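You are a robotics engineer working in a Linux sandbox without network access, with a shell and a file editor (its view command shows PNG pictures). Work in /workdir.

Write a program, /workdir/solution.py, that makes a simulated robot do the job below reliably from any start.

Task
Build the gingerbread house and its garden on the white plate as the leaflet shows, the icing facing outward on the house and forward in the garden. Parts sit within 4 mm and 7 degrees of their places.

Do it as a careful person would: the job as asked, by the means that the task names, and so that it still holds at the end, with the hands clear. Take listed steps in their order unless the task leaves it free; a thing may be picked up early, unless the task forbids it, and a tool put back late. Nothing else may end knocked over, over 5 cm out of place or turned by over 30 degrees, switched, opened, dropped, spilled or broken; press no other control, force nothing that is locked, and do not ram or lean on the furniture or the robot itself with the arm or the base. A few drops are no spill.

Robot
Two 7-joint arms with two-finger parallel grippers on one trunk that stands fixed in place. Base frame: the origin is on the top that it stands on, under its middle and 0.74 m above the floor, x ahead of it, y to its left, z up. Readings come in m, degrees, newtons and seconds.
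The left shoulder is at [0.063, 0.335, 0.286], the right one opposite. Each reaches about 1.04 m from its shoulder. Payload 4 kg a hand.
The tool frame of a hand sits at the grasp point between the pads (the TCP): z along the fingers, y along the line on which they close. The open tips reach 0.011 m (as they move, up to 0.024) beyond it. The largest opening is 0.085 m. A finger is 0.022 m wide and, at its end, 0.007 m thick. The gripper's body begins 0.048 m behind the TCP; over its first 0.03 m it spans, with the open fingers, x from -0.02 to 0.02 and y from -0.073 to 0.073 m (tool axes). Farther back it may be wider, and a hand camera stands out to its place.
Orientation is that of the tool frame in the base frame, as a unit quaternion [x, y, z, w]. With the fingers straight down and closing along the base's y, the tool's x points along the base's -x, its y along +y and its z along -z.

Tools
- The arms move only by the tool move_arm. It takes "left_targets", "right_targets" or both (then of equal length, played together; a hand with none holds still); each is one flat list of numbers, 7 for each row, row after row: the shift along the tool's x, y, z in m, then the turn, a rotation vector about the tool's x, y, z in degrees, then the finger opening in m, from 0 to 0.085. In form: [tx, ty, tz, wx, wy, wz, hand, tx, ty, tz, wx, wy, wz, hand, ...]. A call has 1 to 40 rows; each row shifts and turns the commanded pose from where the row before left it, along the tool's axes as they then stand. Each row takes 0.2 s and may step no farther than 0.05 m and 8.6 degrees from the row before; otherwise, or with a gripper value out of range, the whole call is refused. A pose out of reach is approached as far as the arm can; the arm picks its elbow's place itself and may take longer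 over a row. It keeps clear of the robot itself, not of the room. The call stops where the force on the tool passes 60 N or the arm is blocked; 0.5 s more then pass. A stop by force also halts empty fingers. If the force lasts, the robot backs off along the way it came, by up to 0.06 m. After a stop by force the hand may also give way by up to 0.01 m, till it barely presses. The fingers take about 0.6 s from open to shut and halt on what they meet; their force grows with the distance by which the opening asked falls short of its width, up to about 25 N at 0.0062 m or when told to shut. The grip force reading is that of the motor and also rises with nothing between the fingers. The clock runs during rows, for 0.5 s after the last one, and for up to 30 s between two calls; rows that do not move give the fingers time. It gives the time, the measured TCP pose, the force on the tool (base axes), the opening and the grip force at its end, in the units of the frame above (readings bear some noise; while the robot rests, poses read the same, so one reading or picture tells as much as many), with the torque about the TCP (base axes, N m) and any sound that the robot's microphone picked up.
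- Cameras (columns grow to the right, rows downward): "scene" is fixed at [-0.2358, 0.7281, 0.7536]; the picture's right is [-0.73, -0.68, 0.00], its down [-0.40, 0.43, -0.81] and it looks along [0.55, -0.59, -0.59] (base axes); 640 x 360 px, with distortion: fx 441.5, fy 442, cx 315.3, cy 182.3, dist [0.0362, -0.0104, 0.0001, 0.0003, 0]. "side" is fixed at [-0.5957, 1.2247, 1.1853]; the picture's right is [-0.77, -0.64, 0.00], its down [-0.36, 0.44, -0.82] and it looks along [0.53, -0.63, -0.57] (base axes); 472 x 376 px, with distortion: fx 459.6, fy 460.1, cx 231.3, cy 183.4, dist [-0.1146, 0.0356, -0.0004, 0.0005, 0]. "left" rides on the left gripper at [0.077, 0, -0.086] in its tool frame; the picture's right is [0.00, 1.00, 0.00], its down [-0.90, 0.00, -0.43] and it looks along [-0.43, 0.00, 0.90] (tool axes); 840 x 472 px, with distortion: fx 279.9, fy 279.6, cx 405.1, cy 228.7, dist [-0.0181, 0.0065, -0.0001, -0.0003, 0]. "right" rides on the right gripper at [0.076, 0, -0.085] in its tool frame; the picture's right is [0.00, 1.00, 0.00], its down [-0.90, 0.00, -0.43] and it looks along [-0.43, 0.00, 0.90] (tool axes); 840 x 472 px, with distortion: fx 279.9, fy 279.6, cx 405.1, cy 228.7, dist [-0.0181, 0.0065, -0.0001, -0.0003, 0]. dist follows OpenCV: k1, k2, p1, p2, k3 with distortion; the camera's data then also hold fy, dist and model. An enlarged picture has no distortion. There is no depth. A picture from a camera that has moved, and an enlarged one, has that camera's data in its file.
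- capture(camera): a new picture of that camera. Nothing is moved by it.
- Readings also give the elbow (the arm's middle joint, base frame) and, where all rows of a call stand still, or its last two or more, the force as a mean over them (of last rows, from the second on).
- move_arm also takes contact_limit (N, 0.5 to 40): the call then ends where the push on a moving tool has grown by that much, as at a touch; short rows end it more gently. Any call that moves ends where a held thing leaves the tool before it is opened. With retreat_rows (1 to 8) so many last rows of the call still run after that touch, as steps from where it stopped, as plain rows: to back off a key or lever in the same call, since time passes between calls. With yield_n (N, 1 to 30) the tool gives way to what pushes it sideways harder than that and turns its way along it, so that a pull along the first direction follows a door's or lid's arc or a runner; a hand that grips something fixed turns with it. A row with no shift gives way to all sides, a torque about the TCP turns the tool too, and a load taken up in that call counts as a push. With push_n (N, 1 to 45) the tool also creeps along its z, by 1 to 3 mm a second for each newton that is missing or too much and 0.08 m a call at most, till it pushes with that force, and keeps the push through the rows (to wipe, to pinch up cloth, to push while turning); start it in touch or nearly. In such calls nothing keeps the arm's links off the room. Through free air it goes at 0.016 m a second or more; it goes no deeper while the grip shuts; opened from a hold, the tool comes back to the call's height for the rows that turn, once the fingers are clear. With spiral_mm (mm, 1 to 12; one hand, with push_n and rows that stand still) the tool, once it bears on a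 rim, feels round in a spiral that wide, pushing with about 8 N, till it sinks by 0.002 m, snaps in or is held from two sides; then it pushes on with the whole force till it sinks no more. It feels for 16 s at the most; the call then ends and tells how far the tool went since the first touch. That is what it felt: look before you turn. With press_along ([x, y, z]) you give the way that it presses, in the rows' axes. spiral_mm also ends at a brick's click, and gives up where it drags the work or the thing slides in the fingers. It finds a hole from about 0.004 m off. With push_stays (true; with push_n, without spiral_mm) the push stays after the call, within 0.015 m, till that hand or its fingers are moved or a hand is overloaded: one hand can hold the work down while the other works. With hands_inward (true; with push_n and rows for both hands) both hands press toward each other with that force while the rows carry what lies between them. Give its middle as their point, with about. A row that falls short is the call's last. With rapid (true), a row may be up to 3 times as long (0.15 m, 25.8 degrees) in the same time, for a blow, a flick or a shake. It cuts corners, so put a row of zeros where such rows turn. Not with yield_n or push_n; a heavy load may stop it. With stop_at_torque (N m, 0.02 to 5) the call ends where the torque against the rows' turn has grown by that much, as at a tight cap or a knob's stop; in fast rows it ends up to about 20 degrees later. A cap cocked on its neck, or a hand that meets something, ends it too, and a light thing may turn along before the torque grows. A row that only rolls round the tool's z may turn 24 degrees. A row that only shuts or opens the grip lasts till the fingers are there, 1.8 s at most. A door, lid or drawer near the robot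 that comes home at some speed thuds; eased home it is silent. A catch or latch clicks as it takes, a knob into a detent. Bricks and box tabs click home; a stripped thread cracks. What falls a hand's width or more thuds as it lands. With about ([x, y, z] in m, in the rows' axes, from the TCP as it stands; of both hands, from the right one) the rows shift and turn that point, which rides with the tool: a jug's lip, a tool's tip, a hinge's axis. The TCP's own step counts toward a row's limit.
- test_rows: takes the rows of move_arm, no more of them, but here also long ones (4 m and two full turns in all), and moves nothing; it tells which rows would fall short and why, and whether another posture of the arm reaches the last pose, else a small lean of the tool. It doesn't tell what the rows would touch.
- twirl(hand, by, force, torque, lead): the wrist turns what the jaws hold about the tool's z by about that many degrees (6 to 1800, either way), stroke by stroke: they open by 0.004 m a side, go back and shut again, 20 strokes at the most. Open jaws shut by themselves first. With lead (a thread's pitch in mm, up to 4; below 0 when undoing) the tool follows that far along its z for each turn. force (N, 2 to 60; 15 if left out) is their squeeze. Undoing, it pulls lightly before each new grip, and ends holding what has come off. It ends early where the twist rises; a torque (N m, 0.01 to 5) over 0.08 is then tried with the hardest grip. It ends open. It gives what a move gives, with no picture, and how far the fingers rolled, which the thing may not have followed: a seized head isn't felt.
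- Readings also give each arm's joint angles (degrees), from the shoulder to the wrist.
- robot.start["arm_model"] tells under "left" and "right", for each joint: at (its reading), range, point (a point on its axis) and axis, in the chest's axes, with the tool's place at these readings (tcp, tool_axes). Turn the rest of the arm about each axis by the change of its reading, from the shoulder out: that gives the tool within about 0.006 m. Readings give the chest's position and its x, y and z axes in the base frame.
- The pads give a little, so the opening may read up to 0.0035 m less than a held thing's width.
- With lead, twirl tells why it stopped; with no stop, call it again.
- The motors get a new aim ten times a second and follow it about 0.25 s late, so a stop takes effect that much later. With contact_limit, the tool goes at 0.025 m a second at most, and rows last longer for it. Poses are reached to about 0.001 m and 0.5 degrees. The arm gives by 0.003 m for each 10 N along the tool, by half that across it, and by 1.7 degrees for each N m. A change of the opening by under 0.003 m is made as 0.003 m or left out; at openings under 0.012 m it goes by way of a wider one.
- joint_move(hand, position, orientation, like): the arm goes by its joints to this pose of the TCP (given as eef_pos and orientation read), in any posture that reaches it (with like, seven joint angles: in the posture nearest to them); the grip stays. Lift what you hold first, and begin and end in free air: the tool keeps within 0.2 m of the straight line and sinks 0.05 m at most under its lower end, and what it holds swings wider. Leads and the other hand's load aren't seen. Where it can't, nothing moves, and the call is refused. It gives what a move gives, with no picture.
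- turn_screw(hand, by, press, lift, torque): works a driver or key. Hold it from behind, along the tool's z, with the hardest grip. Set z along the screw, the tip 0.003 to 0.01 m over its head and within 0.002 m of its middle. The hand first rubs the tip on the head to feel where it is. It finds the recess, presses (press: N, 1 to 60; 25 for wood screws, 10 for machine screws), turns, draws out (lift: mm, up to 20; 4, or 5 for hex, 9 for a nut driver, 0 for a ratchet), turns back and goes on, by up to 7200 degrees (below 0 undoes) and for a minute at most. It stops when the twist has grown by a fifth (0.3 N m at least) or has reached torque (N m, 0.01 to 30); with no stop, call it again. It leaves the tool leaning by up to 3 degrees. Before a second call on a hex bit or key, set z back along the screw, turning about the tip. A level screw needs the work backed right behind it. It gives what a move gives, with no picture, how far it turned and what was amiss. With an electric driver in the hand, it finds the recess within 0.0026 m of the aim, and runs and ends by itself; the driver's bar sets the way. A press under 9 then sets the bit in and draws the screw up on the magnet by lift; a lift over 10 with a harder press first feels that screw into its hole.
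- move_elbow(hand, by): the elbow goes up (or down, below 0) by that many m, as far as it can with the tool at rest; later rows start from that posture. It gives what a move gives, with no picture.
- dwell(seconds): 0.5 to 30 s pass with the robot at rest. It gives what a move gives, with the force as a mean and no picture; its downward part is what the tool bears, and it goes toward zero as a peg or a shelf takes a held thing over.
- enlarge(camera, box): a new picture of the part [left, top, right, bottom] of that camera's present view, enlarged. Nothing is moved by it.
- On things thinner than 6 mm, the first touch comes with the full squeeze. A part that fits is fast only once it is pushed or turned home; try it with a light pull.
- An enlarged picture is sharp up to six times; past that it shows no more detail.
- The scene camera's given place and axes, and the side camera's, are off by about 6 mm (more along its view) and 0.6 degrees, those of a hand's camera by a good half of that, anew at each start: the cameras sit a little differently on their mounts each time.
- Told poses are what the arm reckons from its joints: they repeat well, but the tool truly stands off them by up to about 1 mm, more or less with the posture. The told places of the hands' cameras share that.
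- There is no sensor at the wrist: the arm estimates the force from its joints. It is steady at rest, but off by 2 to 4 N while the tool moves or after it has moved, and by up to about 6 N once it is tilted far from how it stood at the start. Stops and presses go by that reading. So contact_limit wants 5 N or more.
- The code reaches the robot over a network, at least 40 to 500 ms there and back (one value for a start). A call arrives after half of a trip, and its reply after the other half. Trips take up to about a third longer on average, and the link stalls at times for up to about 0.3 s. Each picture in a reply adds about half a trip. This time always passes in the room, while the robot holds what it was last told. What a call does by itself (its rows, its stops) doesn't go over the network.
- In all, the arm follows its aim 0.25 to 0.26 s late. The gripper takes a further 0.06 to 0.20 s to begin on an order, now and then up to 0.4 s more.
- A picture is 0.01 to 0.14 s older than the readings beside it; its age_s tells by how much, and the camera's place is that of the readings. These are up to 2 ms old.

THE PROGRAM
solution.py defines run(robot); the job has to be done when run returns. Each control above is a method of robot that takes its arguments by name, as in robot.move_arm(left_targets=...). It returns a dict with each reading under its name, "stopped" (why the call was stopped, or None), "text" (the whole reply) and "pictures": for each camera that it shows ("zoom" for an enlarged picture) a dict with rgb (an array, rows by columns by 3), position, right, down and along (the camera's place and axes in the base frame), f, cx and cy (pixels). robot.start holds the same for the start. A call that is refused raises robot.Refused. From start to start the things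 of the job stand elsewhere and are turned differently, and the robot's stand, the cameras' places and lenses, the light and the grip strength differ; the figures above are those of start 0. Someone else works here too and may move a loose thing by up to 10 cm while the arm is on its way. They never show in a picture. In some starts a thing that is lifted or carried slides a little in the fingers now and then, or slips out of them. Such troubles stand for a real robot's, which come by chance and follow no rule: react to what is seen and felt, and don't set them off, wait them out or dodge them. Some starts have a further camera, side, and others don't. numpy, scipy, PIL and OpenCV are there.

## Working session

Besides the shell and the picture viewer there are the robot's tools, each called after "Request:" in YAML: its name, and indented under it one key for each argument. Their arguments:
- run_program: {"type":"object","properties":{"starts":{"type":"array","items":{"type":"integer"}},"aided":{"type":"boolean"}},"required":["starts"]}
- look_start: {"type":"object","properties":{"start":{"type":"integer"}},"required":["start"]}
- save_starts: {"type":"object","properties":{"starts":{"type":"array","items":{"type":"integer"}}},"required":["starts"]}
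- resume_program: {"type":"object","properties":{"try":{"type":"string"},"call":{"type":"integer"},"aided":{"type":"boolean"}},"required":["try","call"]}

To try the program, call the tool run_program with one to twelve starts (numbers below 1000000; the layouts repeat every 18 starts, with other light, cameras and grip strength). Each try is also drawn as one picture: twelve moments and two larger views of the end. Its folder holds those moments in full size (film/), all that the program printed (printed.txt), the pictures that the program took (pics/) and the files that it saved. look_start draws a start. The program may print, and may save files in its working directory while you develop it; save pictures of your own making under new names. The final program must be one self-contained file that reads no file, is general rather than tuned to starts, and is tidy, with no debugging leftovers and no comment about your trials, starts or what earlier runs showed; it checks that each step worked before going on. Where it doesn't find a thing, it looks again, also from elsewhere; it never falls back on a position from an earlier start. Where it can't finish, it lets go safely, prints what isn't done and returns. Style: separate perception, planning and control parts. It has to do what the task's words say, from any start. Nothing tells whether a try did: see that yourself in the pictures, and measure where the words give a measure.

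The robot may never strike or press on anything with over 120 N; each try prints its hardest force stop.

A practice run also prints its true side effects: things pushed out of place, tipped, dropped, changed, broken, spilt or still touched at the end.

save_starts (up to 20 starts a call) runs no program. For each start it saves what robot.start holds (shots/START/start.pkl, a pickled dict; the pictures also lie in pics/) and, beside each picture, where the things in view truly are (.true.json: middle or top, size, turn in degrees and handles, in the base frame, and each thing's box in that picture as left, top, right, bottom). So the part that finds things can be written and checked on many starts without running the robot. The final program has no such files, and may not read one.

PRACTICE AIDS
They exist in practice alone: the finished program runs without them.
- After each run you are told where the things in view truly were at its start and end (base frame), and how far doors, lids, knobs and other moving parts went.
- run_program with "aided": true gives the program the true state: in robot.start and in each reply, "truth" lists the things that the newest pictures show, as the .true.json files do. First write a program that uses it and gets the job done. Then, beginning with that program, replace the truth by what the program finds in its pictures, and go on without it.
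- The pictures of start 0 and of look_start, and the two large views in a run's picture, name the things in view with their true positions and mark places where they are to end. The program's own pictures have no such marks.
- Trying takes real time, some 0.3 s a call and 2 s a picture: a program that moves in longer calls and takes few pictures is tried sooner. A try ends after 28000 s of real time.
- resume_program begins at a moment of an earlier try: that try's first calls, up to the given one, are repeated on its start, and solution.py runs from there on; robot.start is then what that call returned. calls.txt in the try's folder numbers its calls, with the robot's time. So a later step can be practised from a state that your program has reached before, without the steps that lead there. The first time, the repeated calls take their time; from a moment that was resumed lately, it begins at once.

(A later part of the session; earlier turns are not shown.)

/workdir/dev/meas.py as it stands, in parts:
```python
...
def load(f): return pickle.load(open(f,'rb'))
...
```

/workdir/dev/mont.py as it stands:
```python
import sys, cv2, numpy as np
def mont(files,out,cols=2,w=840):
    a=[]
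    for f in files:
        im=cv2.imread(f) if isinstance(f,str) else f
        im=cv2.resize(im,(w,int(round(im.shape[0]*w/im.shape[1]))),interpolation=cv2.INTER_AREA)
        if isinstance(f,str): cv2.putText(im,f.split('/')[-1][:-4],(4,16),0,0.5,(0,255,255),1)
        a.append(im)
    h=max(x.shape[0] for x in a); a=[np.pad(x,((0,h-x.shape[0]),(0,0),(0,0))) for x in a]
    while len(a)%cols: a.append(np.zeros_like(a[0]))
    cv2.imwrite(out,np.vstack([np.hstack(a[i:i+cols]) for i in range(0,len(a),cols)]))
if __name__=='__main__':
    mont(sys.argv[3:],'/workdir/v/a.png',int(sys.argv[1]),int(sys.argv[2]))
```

View /workdir/v/a.png

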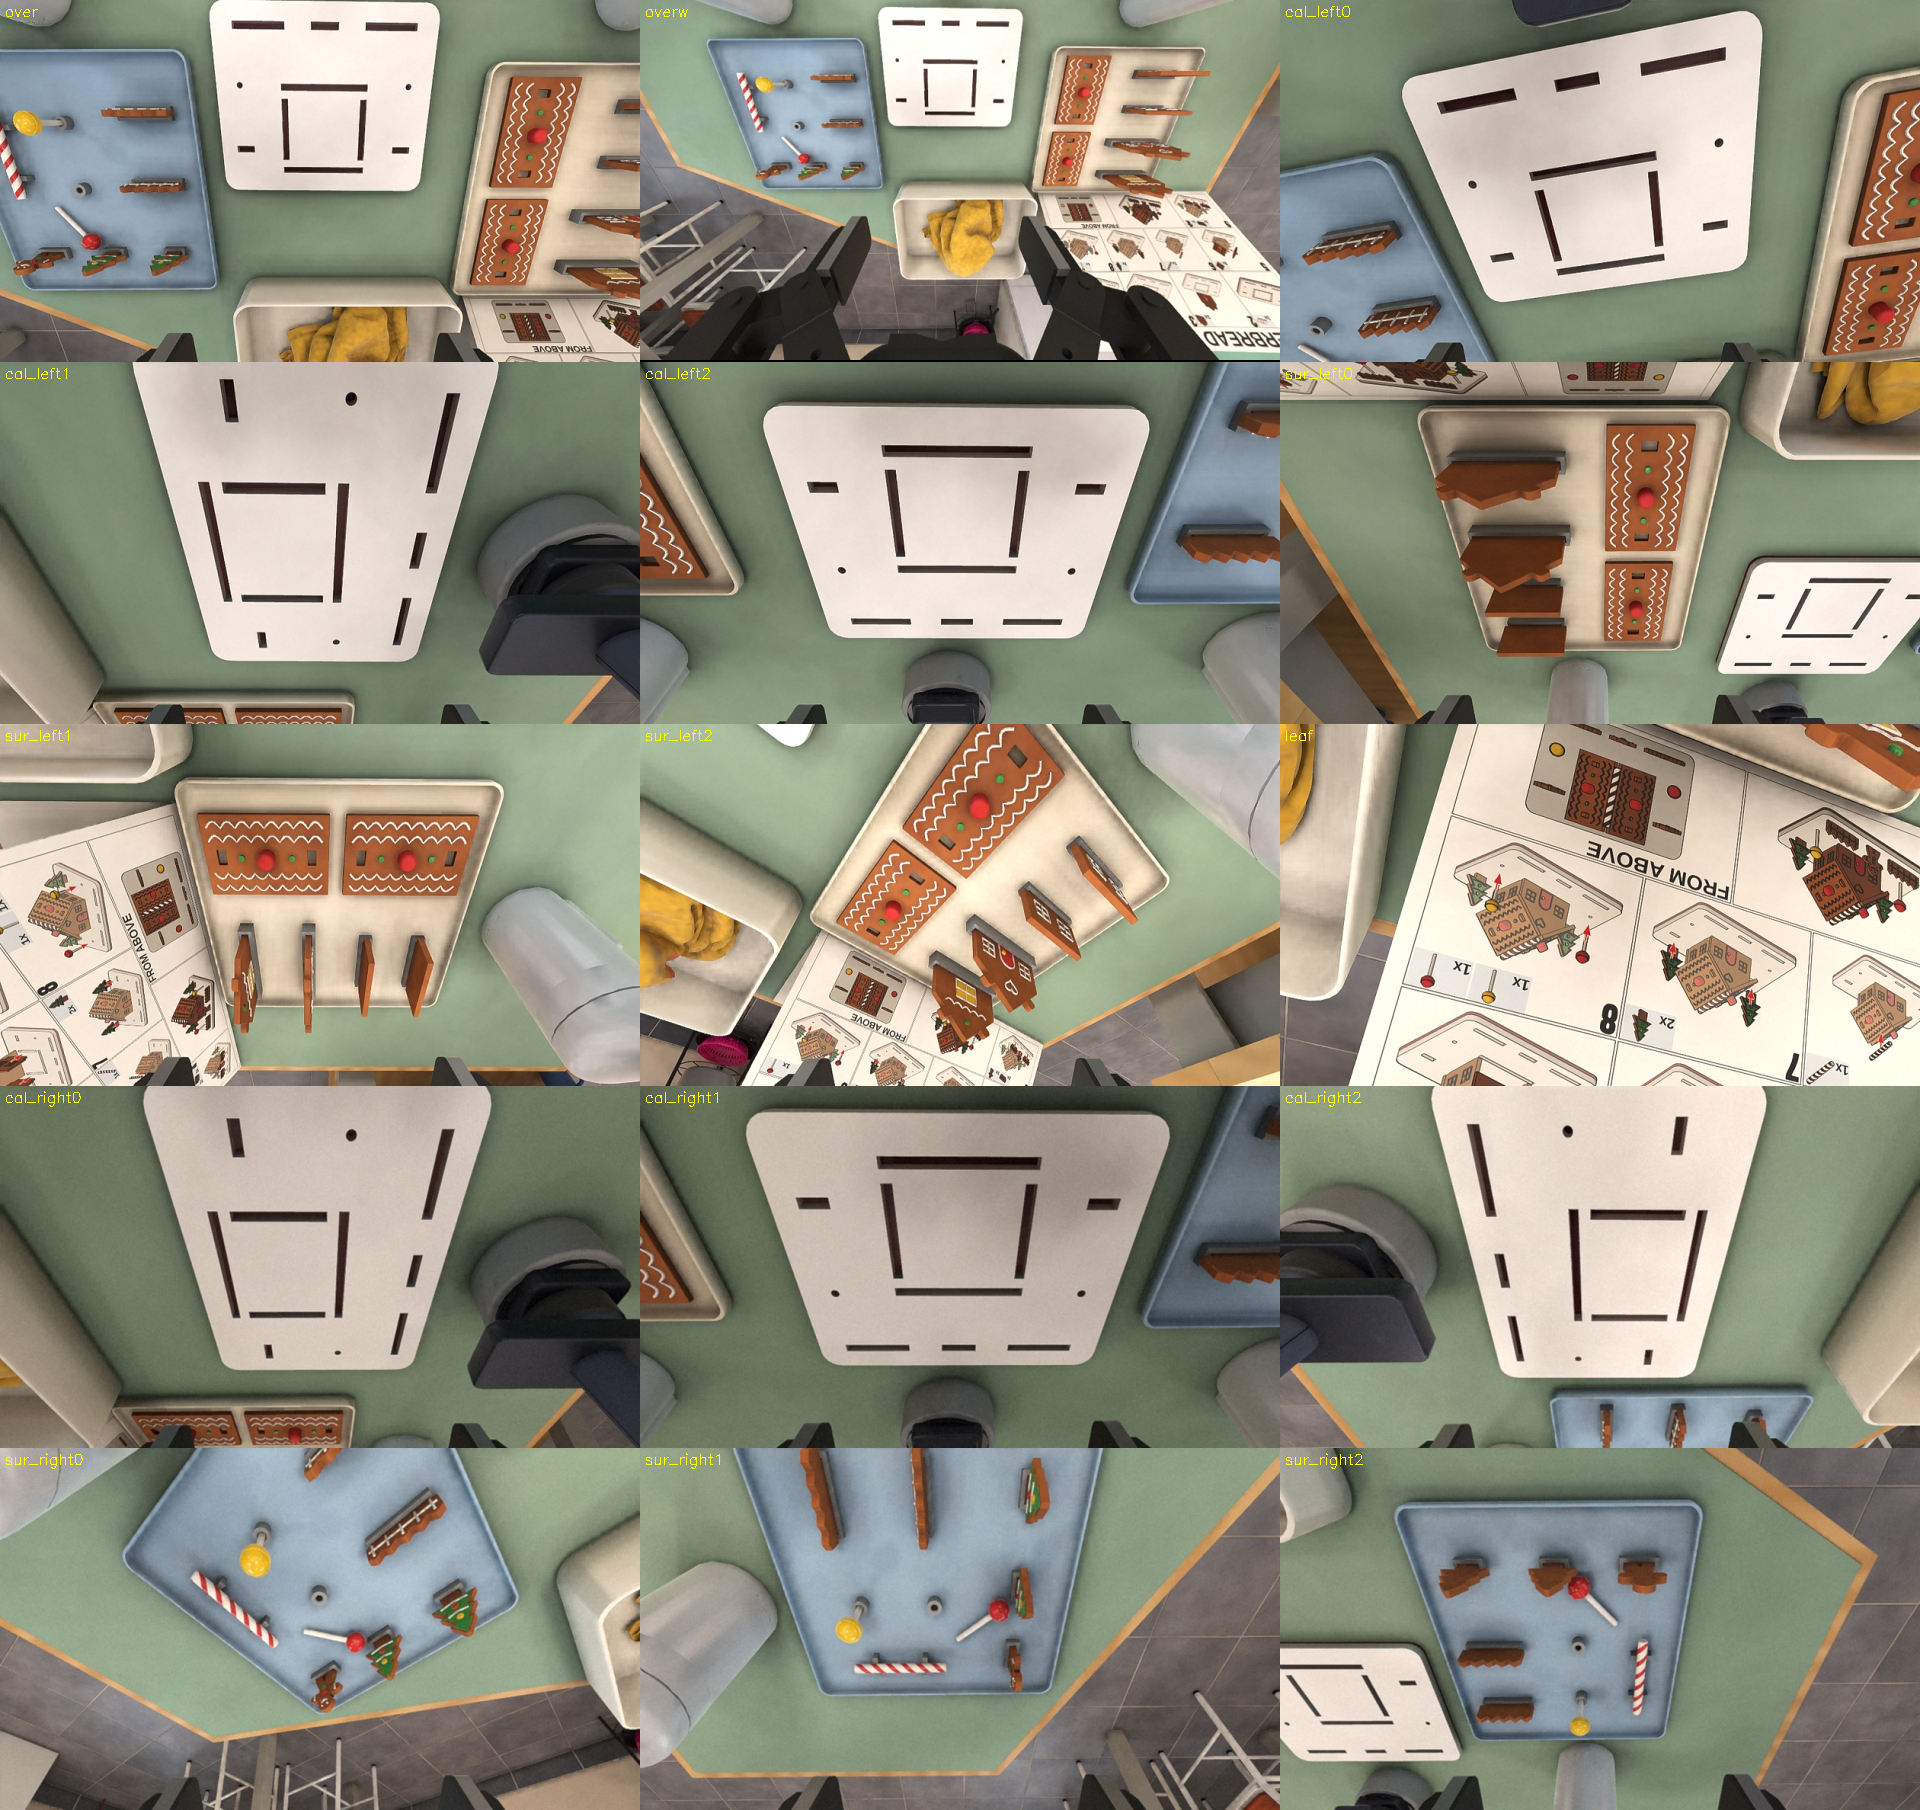

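```bash
cd /workdir; python3 - <<'E'
import sys; sys.path.insert(0,'dev')
from mont import mont
import cv2,glob
fs=sorted(glob.glob('runs/01[12]_*/leaf.png'))
mont([cv2.imread(f)[::-1,::-1][130:,100:] .copy() for f in fs],'v/a.png',4,480)
E
```

```text
(no output)
```

View /workdir/v/a.png

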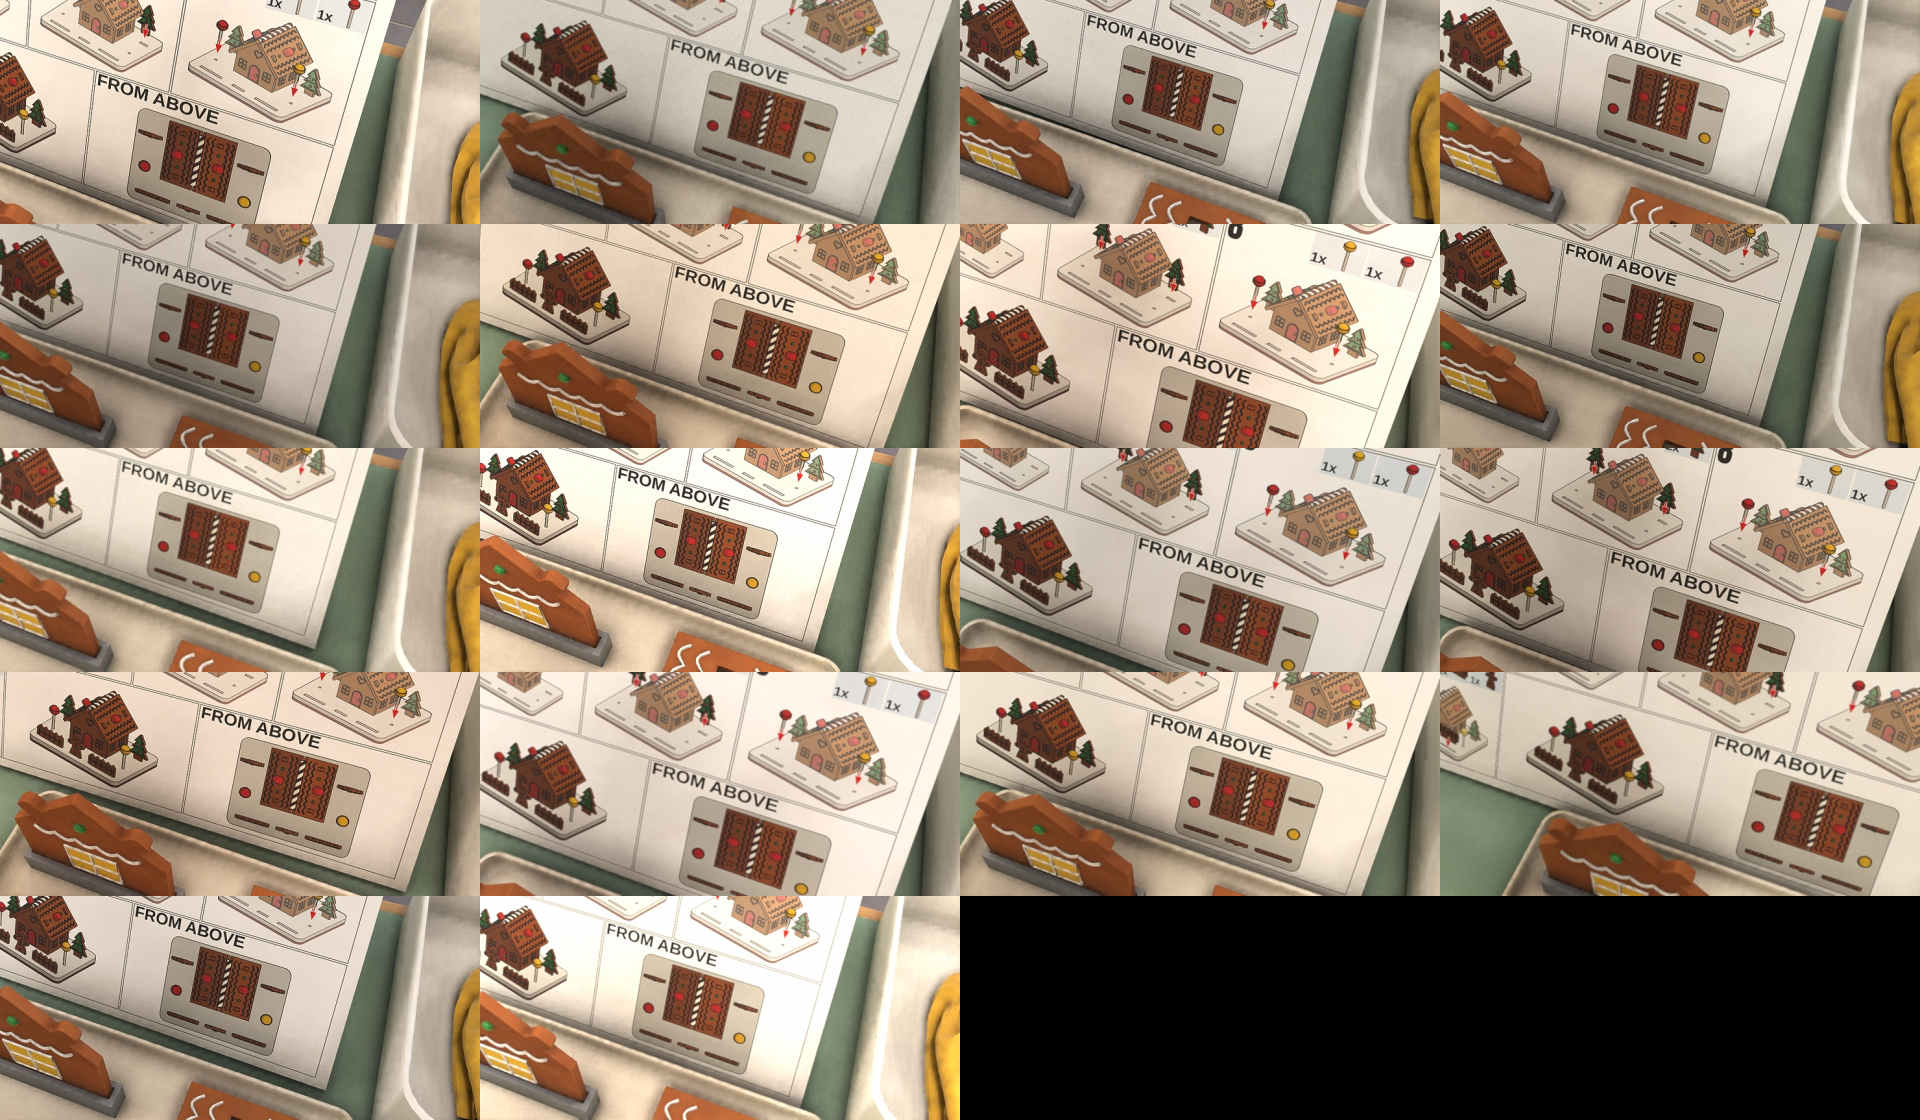

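```bash
cd /workdir; python3 - <<'E'
import sys; sys.path.insert(0,'dev')
from mont import mont
import cv2,glob
fs=sorted(glob.glob('runs/01[12]_*/sur_right0.png'))[::2]+sorted(glob.glob('runs/01[12]_*/sur_left2.png'))[1::3]
mont([cv2.imread(f) for f in fs],'v/a.png',3,640)
E
```

```text
(no output)
```

View /workdir/v/a.png

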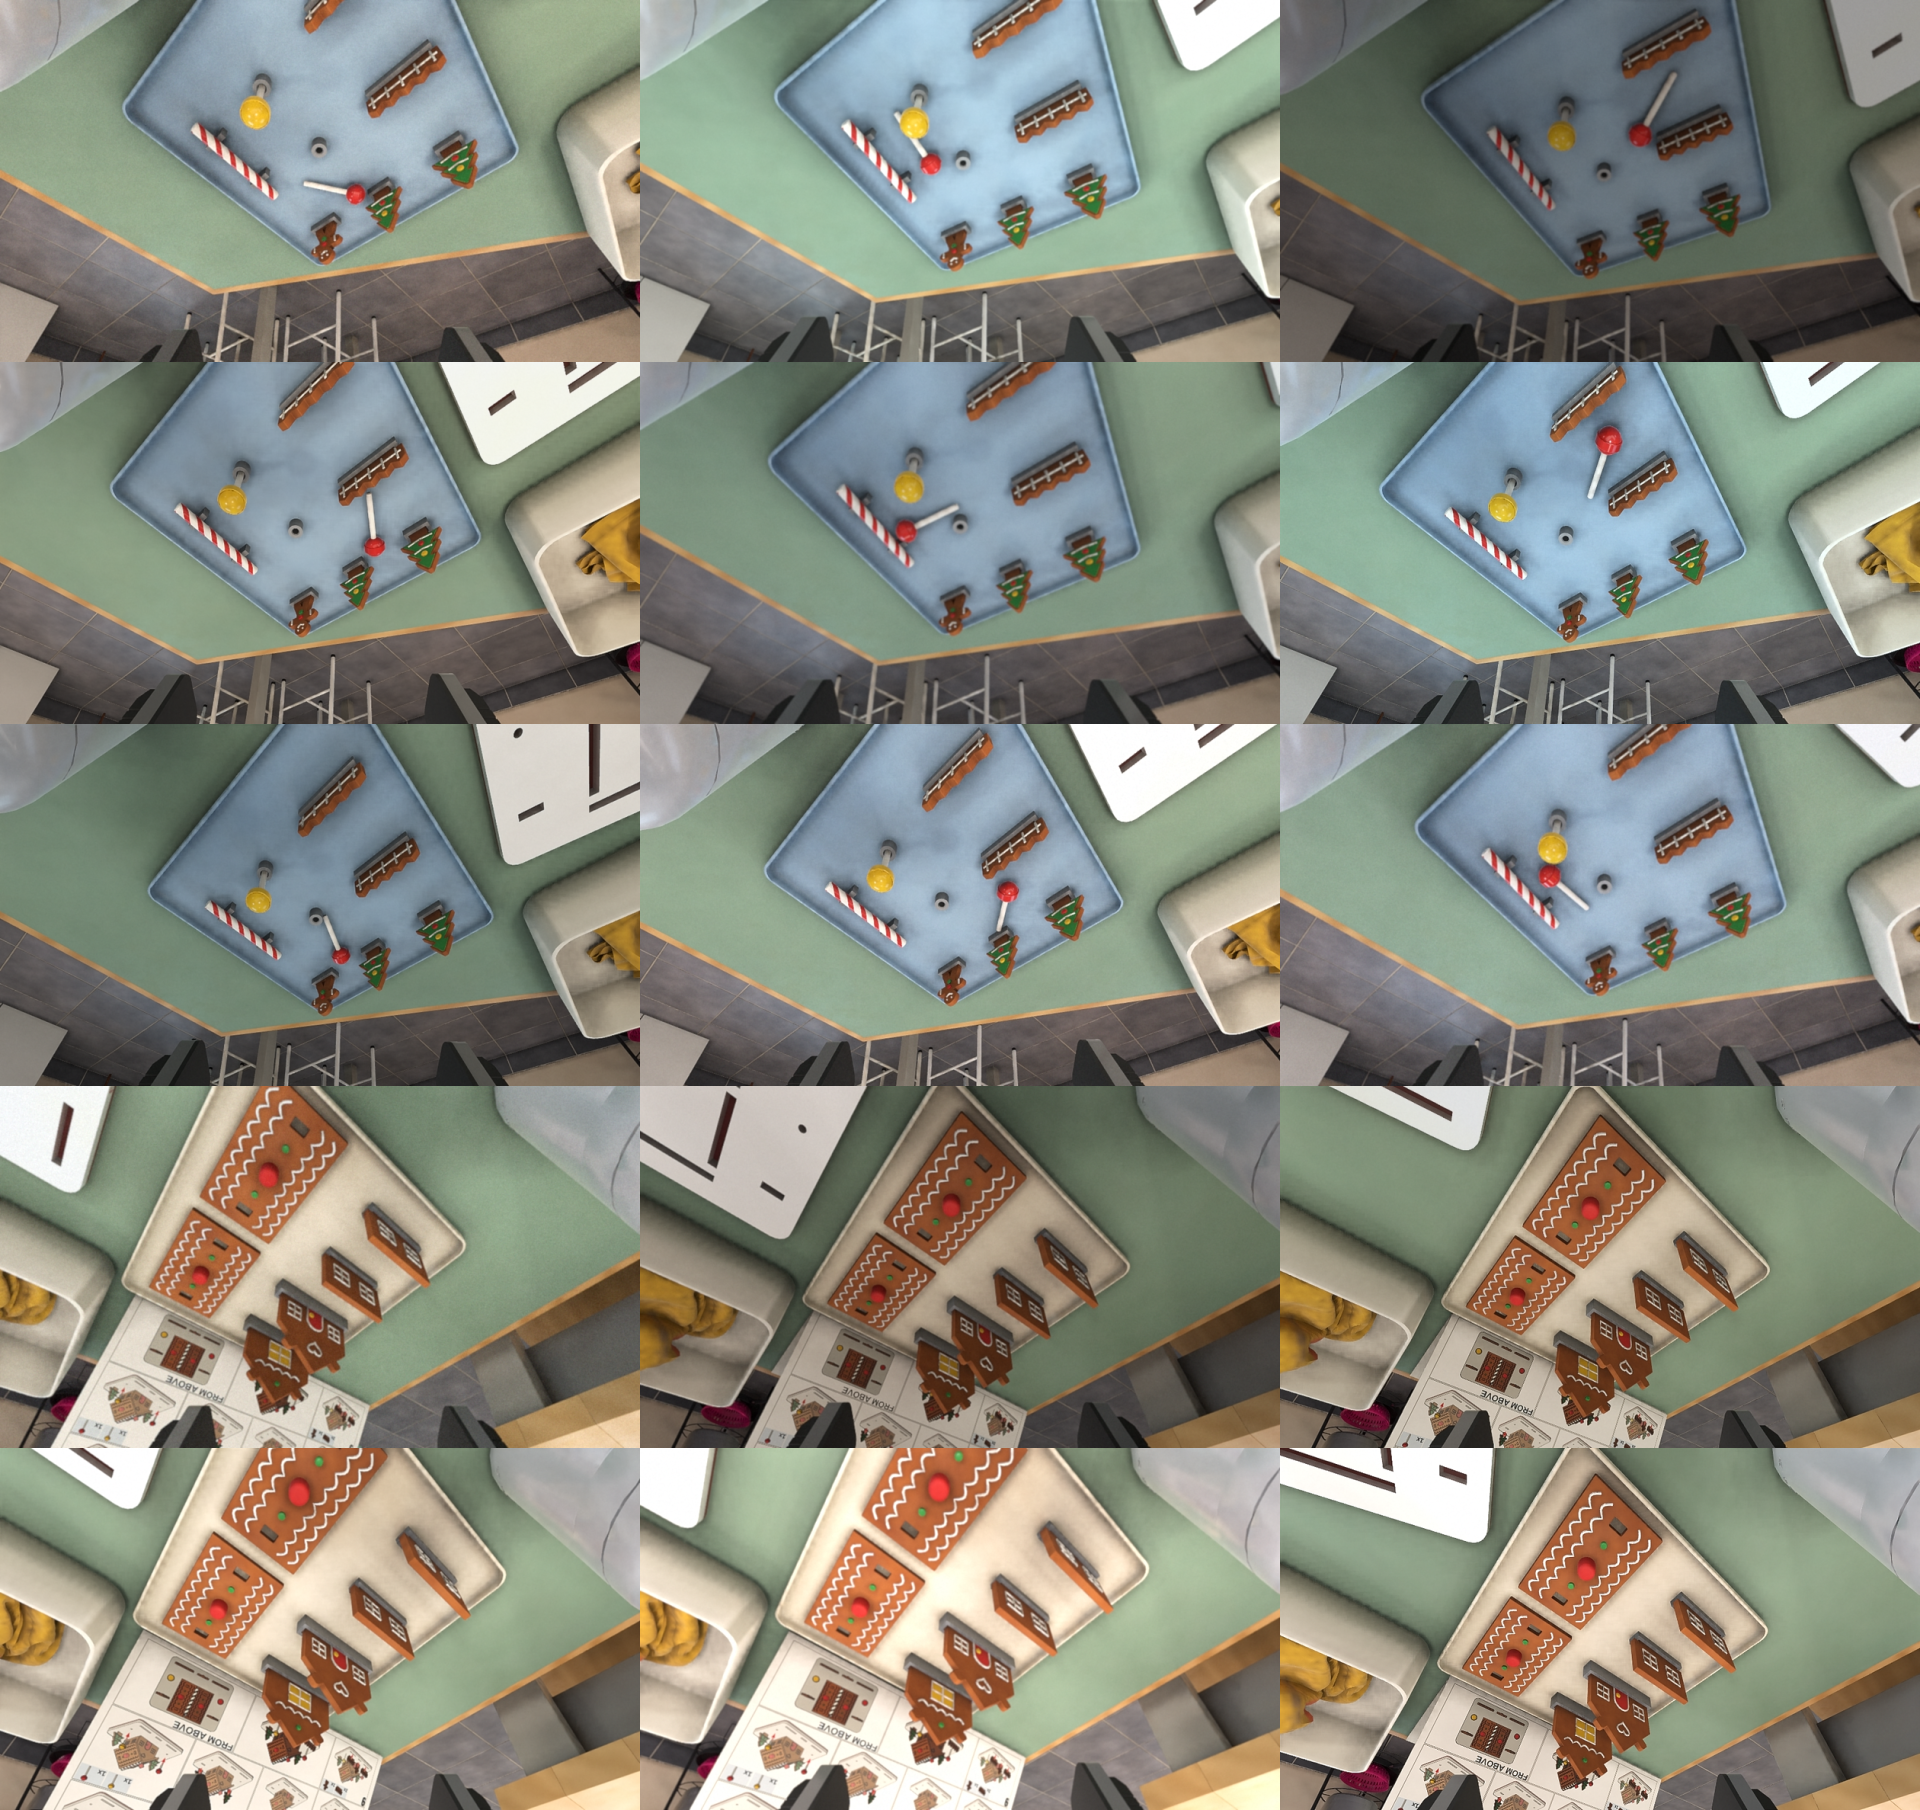

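```bash
cd /workdir; ls runs/010_start2/*.png runs/007_start2/*.png runs/006_start2/*.png | xargs -n1 basename | tr '\n' ' '; cd runs/010_start2; python3 ../../dev/mont.py 2 840 wall_own.png lolly_own.png press0.png ../006_start2/$(ls ../006_start2 | grep -i "lol.*png" | head -1)
```

```text
film.png gable_e.png gable_w.png gable_wb.png gard_a.png gard_e.png gard_top.png roof_side.png roof_top.png wall_b.png fence_face.png fence_own.png fence_pre.png film.png gable_d_face.png gable_d_own.png gable_d_pre.png gable_w_face.png gable_w_own.png gable_w_pre.png gable_w_wide.png man_face.png man_own.png man_pre.png tree_face.png tree_own.png tree_pre.png wall_face.png wall_own.png wall_pre.png wall_wide.png film.png grip_x.png grip_y.png lolly_face.png lolly_own.png press0.png press1.png press2.png roof_own.png roof_own2.png roof_own3.png roof_pre.png wall_face.png wall_own.png Traceback (most recent call last):
  File "/workdir/runs/010_start2/../../dev/mont.py", line 13, in <module>
    mont(sys.argv[3:],'/workdir/v/a.png',int(sys.argv[1]),int(sys.argv[2]))
    ~~~~^^^^^^^^^^^^^^^^^^^^^^^^^^^^^^^^^^^^^^^^^^^^^^^^^^^^^^^^^^^^^^^^^^^
  File "/workdir/runs/010_start2/../../dev/mont.py", line 6, in mont
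    im=cv2.resize(im,(w,int(round(im.shape[0]*w/im.shape[1]))),interpolation=cv2.INTER_AREA)
                                  ^^^^^^^^
AttributeError: 'NoneType' object has no attribute 'shape'
```

View /workdir/v/a.png

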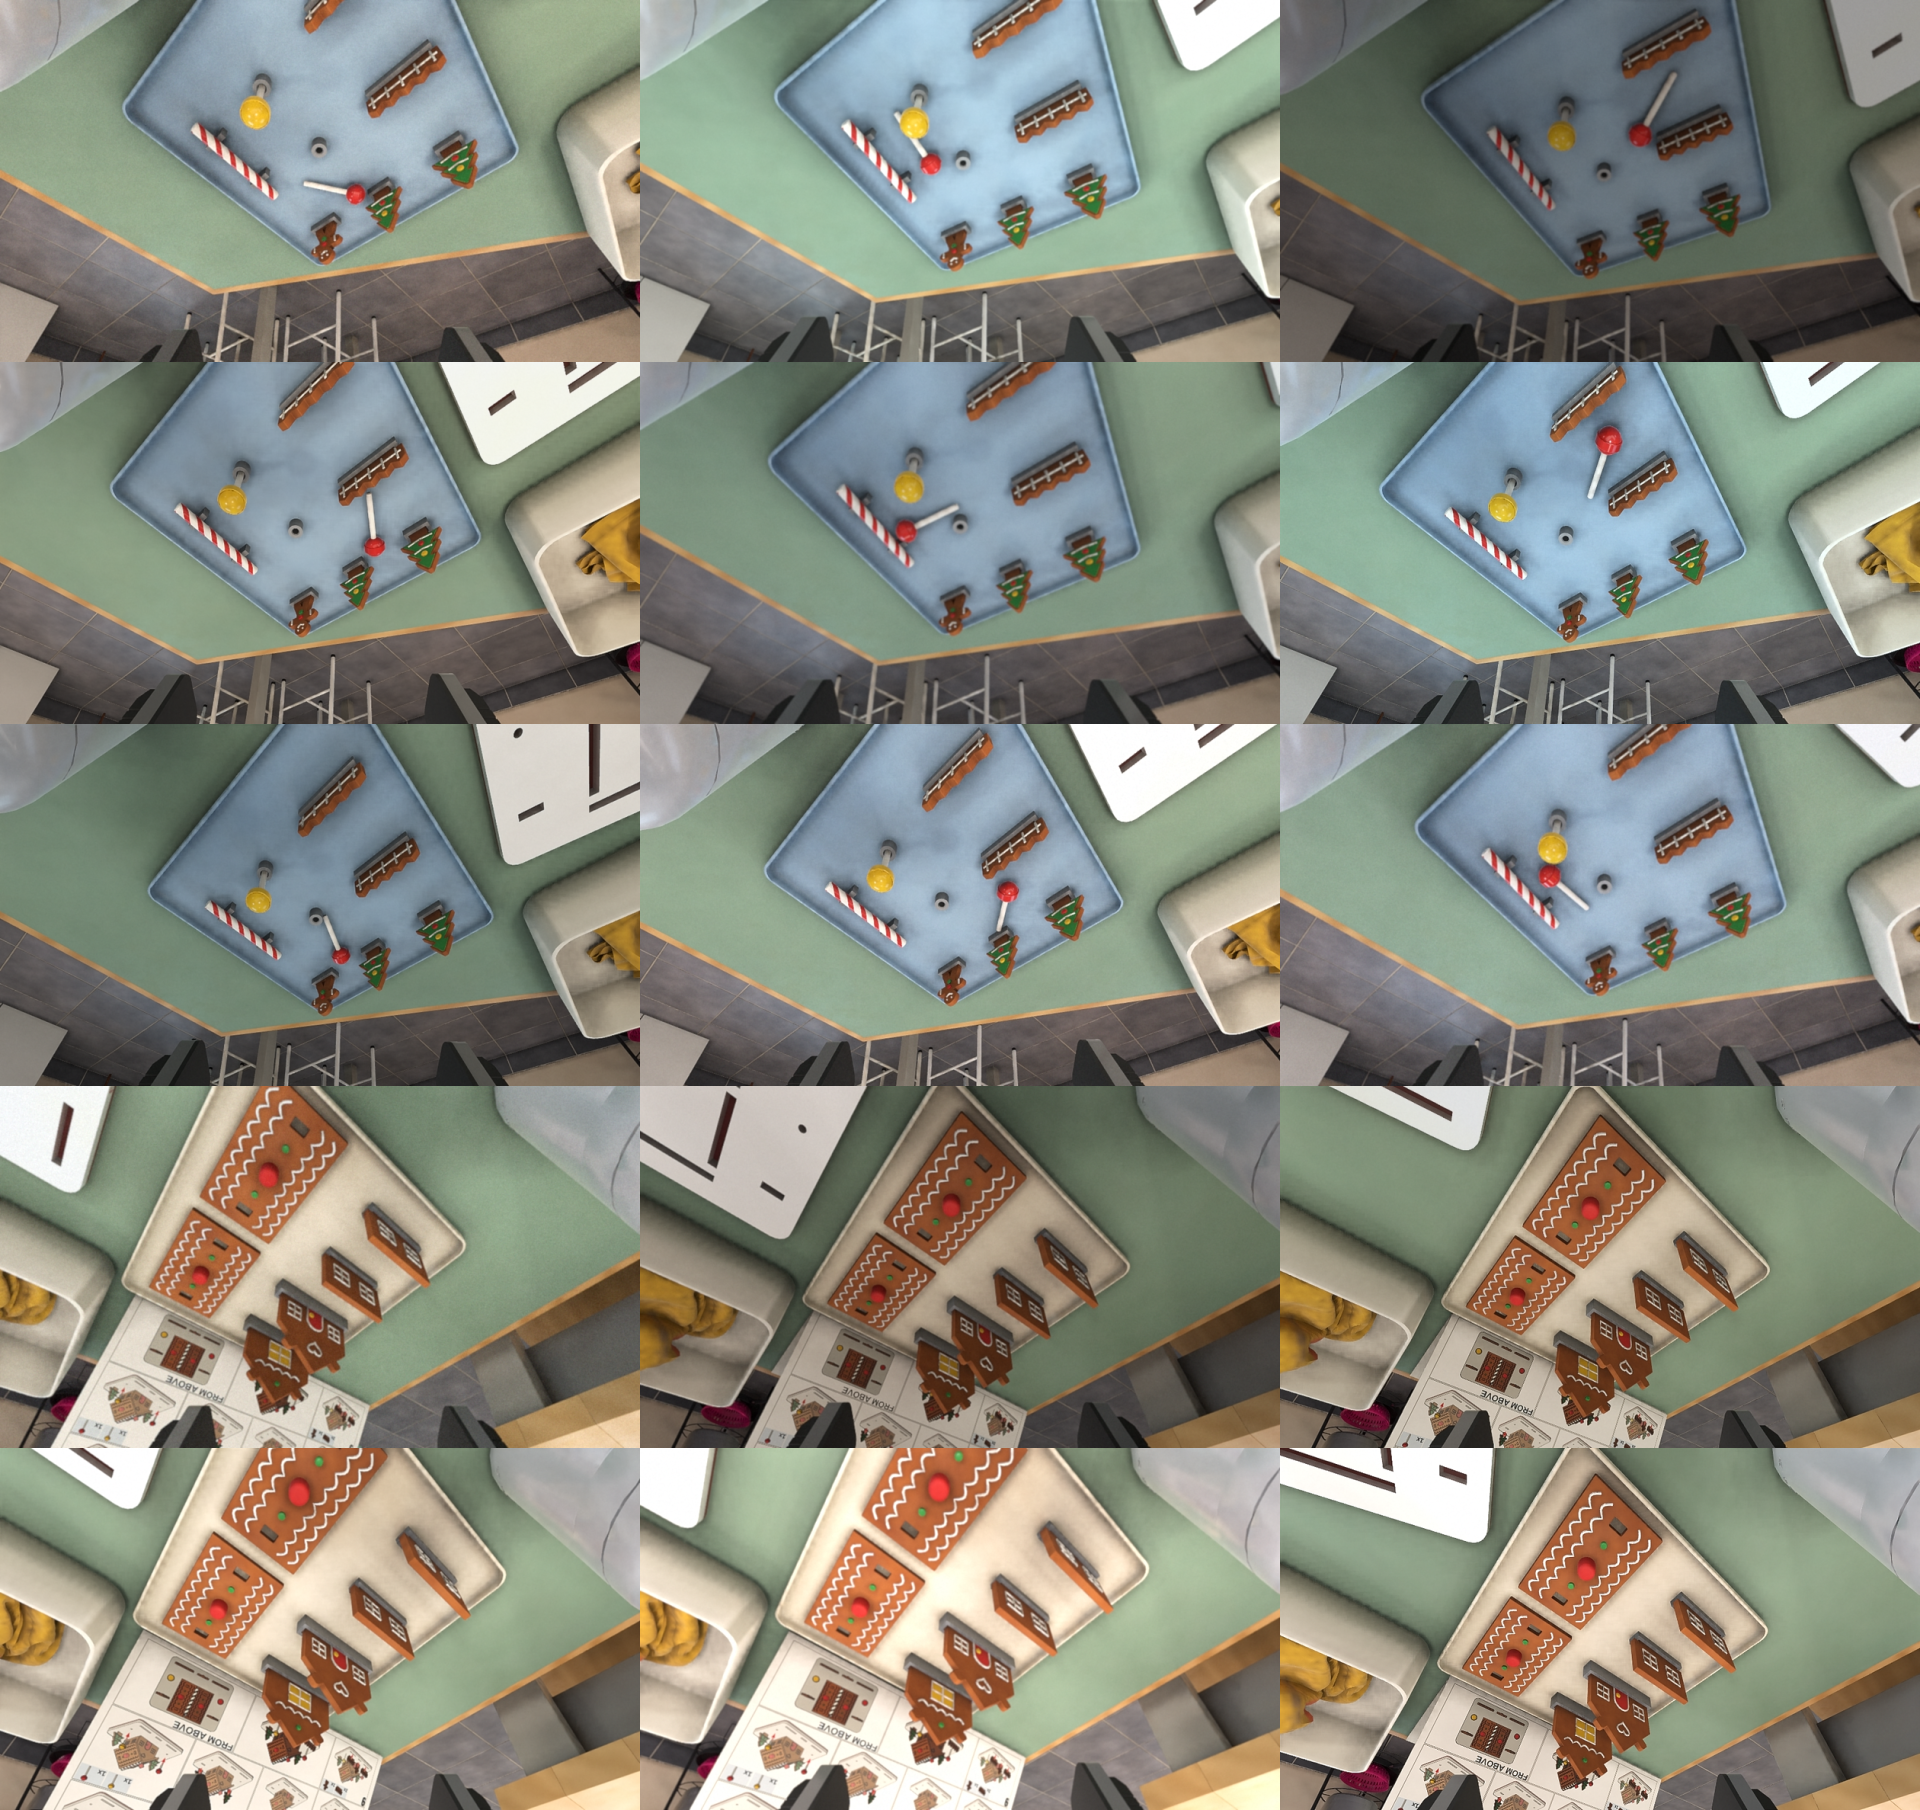

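```bash
cd /workdir/runs/010_start2; python3 ../../dev/mont.py 3 560 wall_own.png lolly_own.png lolly_face.png press0.png roof_own.png ../007_start2/gable_w_own.png ../007_start2/fence_own.png ../007_start2/tree_own.png ../007_start2/tree_face.png
```

```text
(no output)
```

View /workdir/v/a.png

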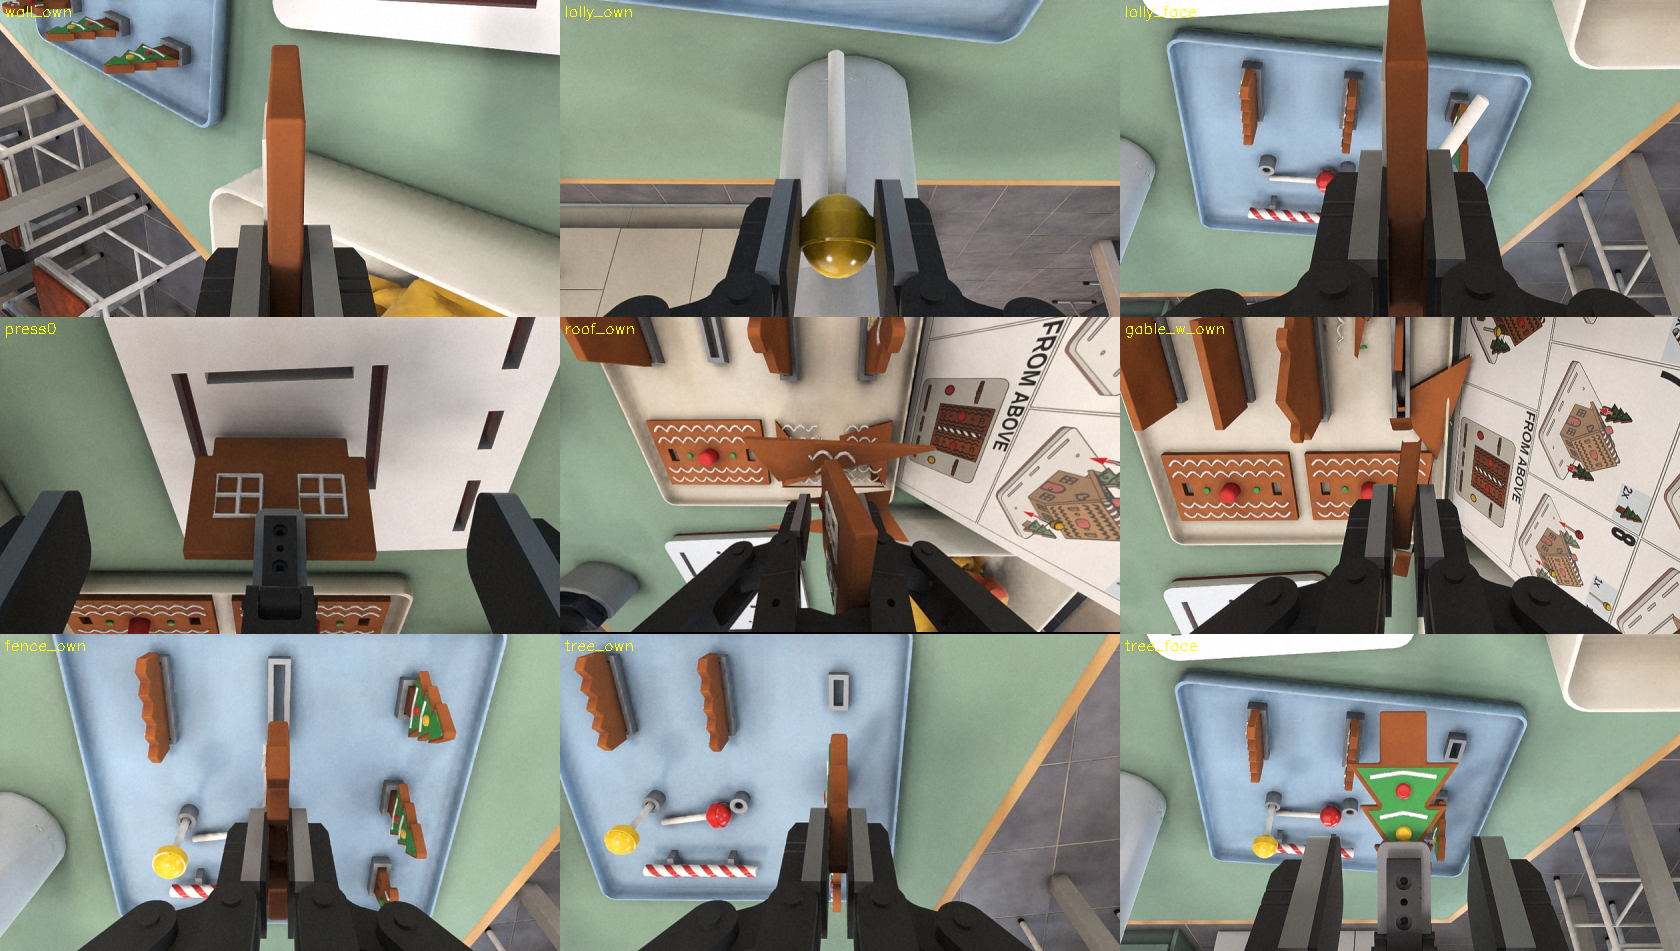

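```bash
cd /workdir; cat > dev/colstat.py <<'E'
import sys,glob; sys.path.insert(0,'dev')
from meas import *
import matplotlib
E
python3 -c "import matplotlib" 2>&1; python3 - <<'E'
import sys,glob; sys.path.insert(0,'dev')
from meas import *
H=np.zeros((2,500,500))
for k,names in enumerate((('sur_left0','sur_left1','sur_left2'),('sur_right0','sur_right1','sur_right2'))):
  for d in sorted(glob.glob('runs/01[12]_*')):
    for n in names:
        rgb=load(f'{d}/{n}.pkl')['pic']['rgb'].astype(np.float32)
        g=cv2.GaussianBlur(rgb,(0,0),1)
        flat=cv2.morphologyEx(g,cv2.MORPH_GRADIENT,np.ones((3,3))).max(2)<10
        l=np.log(g+6); a=(l[...,0]-l[...,1])[flat]; b=(l[...,1]-l[...,2])[flat]
        H[k]+=np.histogram2d(-b,a,bins=500,range=[[-2,1],[-1.2,1.8]])[0]
out=[]
for h in H:
    im=cv2.applyColorMap((np.clip(np.log1p(h)/8,0,1)*255).astype(np.uint8),cv2.COLORMAP_TURBO); im=cv2.resize(im,(800,800))
    for v in np.arange(-1,2,0.25):
        x=int((v+1.2)/3*800); y=int((2-v)/3*800); cv2.line(im,(x,0),(x,800),(200,200,200),1); cv2.line(im,(0,y),(800,y),(200,200,200),1)
        cv2.putText(im,'%g'%v,(x,12),0,.4,(255,255,255)); cv2.putText(im,'%g'%v,(0,y),0,.4,(255,255,255))
    out.append(im)
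cv2.imwrite('v/a.png',np.hstack(out))
E
rm dev/colstat.py; python3 -c "
import pickle;d=pickle.load(open('/workdir/runs/011_start18/over.pkl','rb'));p=d['pic'];print({k:v for k,v in p.items() if k!='rgb'});print(d['truth'][0])
s=pickle.load(open('/workdir/shots/0/start.pkl','rb'));p=s['pictures']['left'];print({k:v for k,v in p.items() if k!='rgb'});print(s['arm_model']['left'])"
```

```text
Traceback (most recent call last):
  File "<string>", line 1, in <module>
    import matplotlib
ModuleNotFoundError: No module named 'matplotlib'
{'position': array([ 0.2012, -0.0199,  0.4604]), 'right': array([0.001 , 1.    , 0.0036]), 'down': array([ 0.9147, -0.0023,  0.4041]), 'along': array([ 0.4041,  0.0029, -0.9147]), 'f': 442.3, 'cx': 422.0, 'cy': 349.7, 'age_s': 0.042}
{'name': 'building plate', 'centre': [0.184, -0.012, 0.008], 'size': [0.25, 0.2, 0.016], 'yaw': -90.0, 'tilt': 0, 'foot_top_z': [0.0, 0.016]}
{'position': array([ 0.4665, -0.0039,  0.4098]), 'right': array([-2.e-04,  1.e+00,  3.e-04]), 'down': array([0.9025, 0.    , 0.4307]), 'along': array([ 4.307e-01,  3.000e-04, -9.025e-01]), 'f': 279.9, 'cx': 405.1, 'cy': 228.7, 'fy': 279.6, 'dist': array([-0.0181,  0.0065, -0.0001, -0.0003,  0.    ]), 'model': 'radial', 'age_s': 0.025}
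{'at': [31.59, 41.09, -7.96, 43.96, 5.25, 95.16, 142.88], 'range': [[-175.0, 175.0], [-126.0, 126.0], [-175.0, 175.0], [2.0, 145.0], [-175.0, 175.0], [-117.0, 117.0], [-175.0, 175.0]], 'point': [[0.06, 0.33, -0.1283], [0.0628, 0.3346, 0.0], [0.1839, 0.2676, 0.1586], [0.2978, 0.1901, 0.3177], [0.4595, 0.0598, 0.3372], [0.5435, -0.004, 0.3468], [0.5435, -0.0042, 0.1794]], 'axis': [[0.0, 0.0, -1.0], [0.5238, 0.8519, 0.0], [0.5598, -0.3442, 0.7537], [0.6076, 0.789, -0.091], [0.794, -0.6011, 0.0907], [0.6036, 0.7973, 0.0001], [0.0006, -0.0003, -1.0]], 'slides': [False, False, False, False, False, False, False], 'tcp': [0.5436, -0.0042, 0.0373], 'tool_axes': [[-1.0, 0.0001, -0.0006], [0.0001, 1.0, -0.0003], [0.0006, -0.0003, -1.0]]}
```

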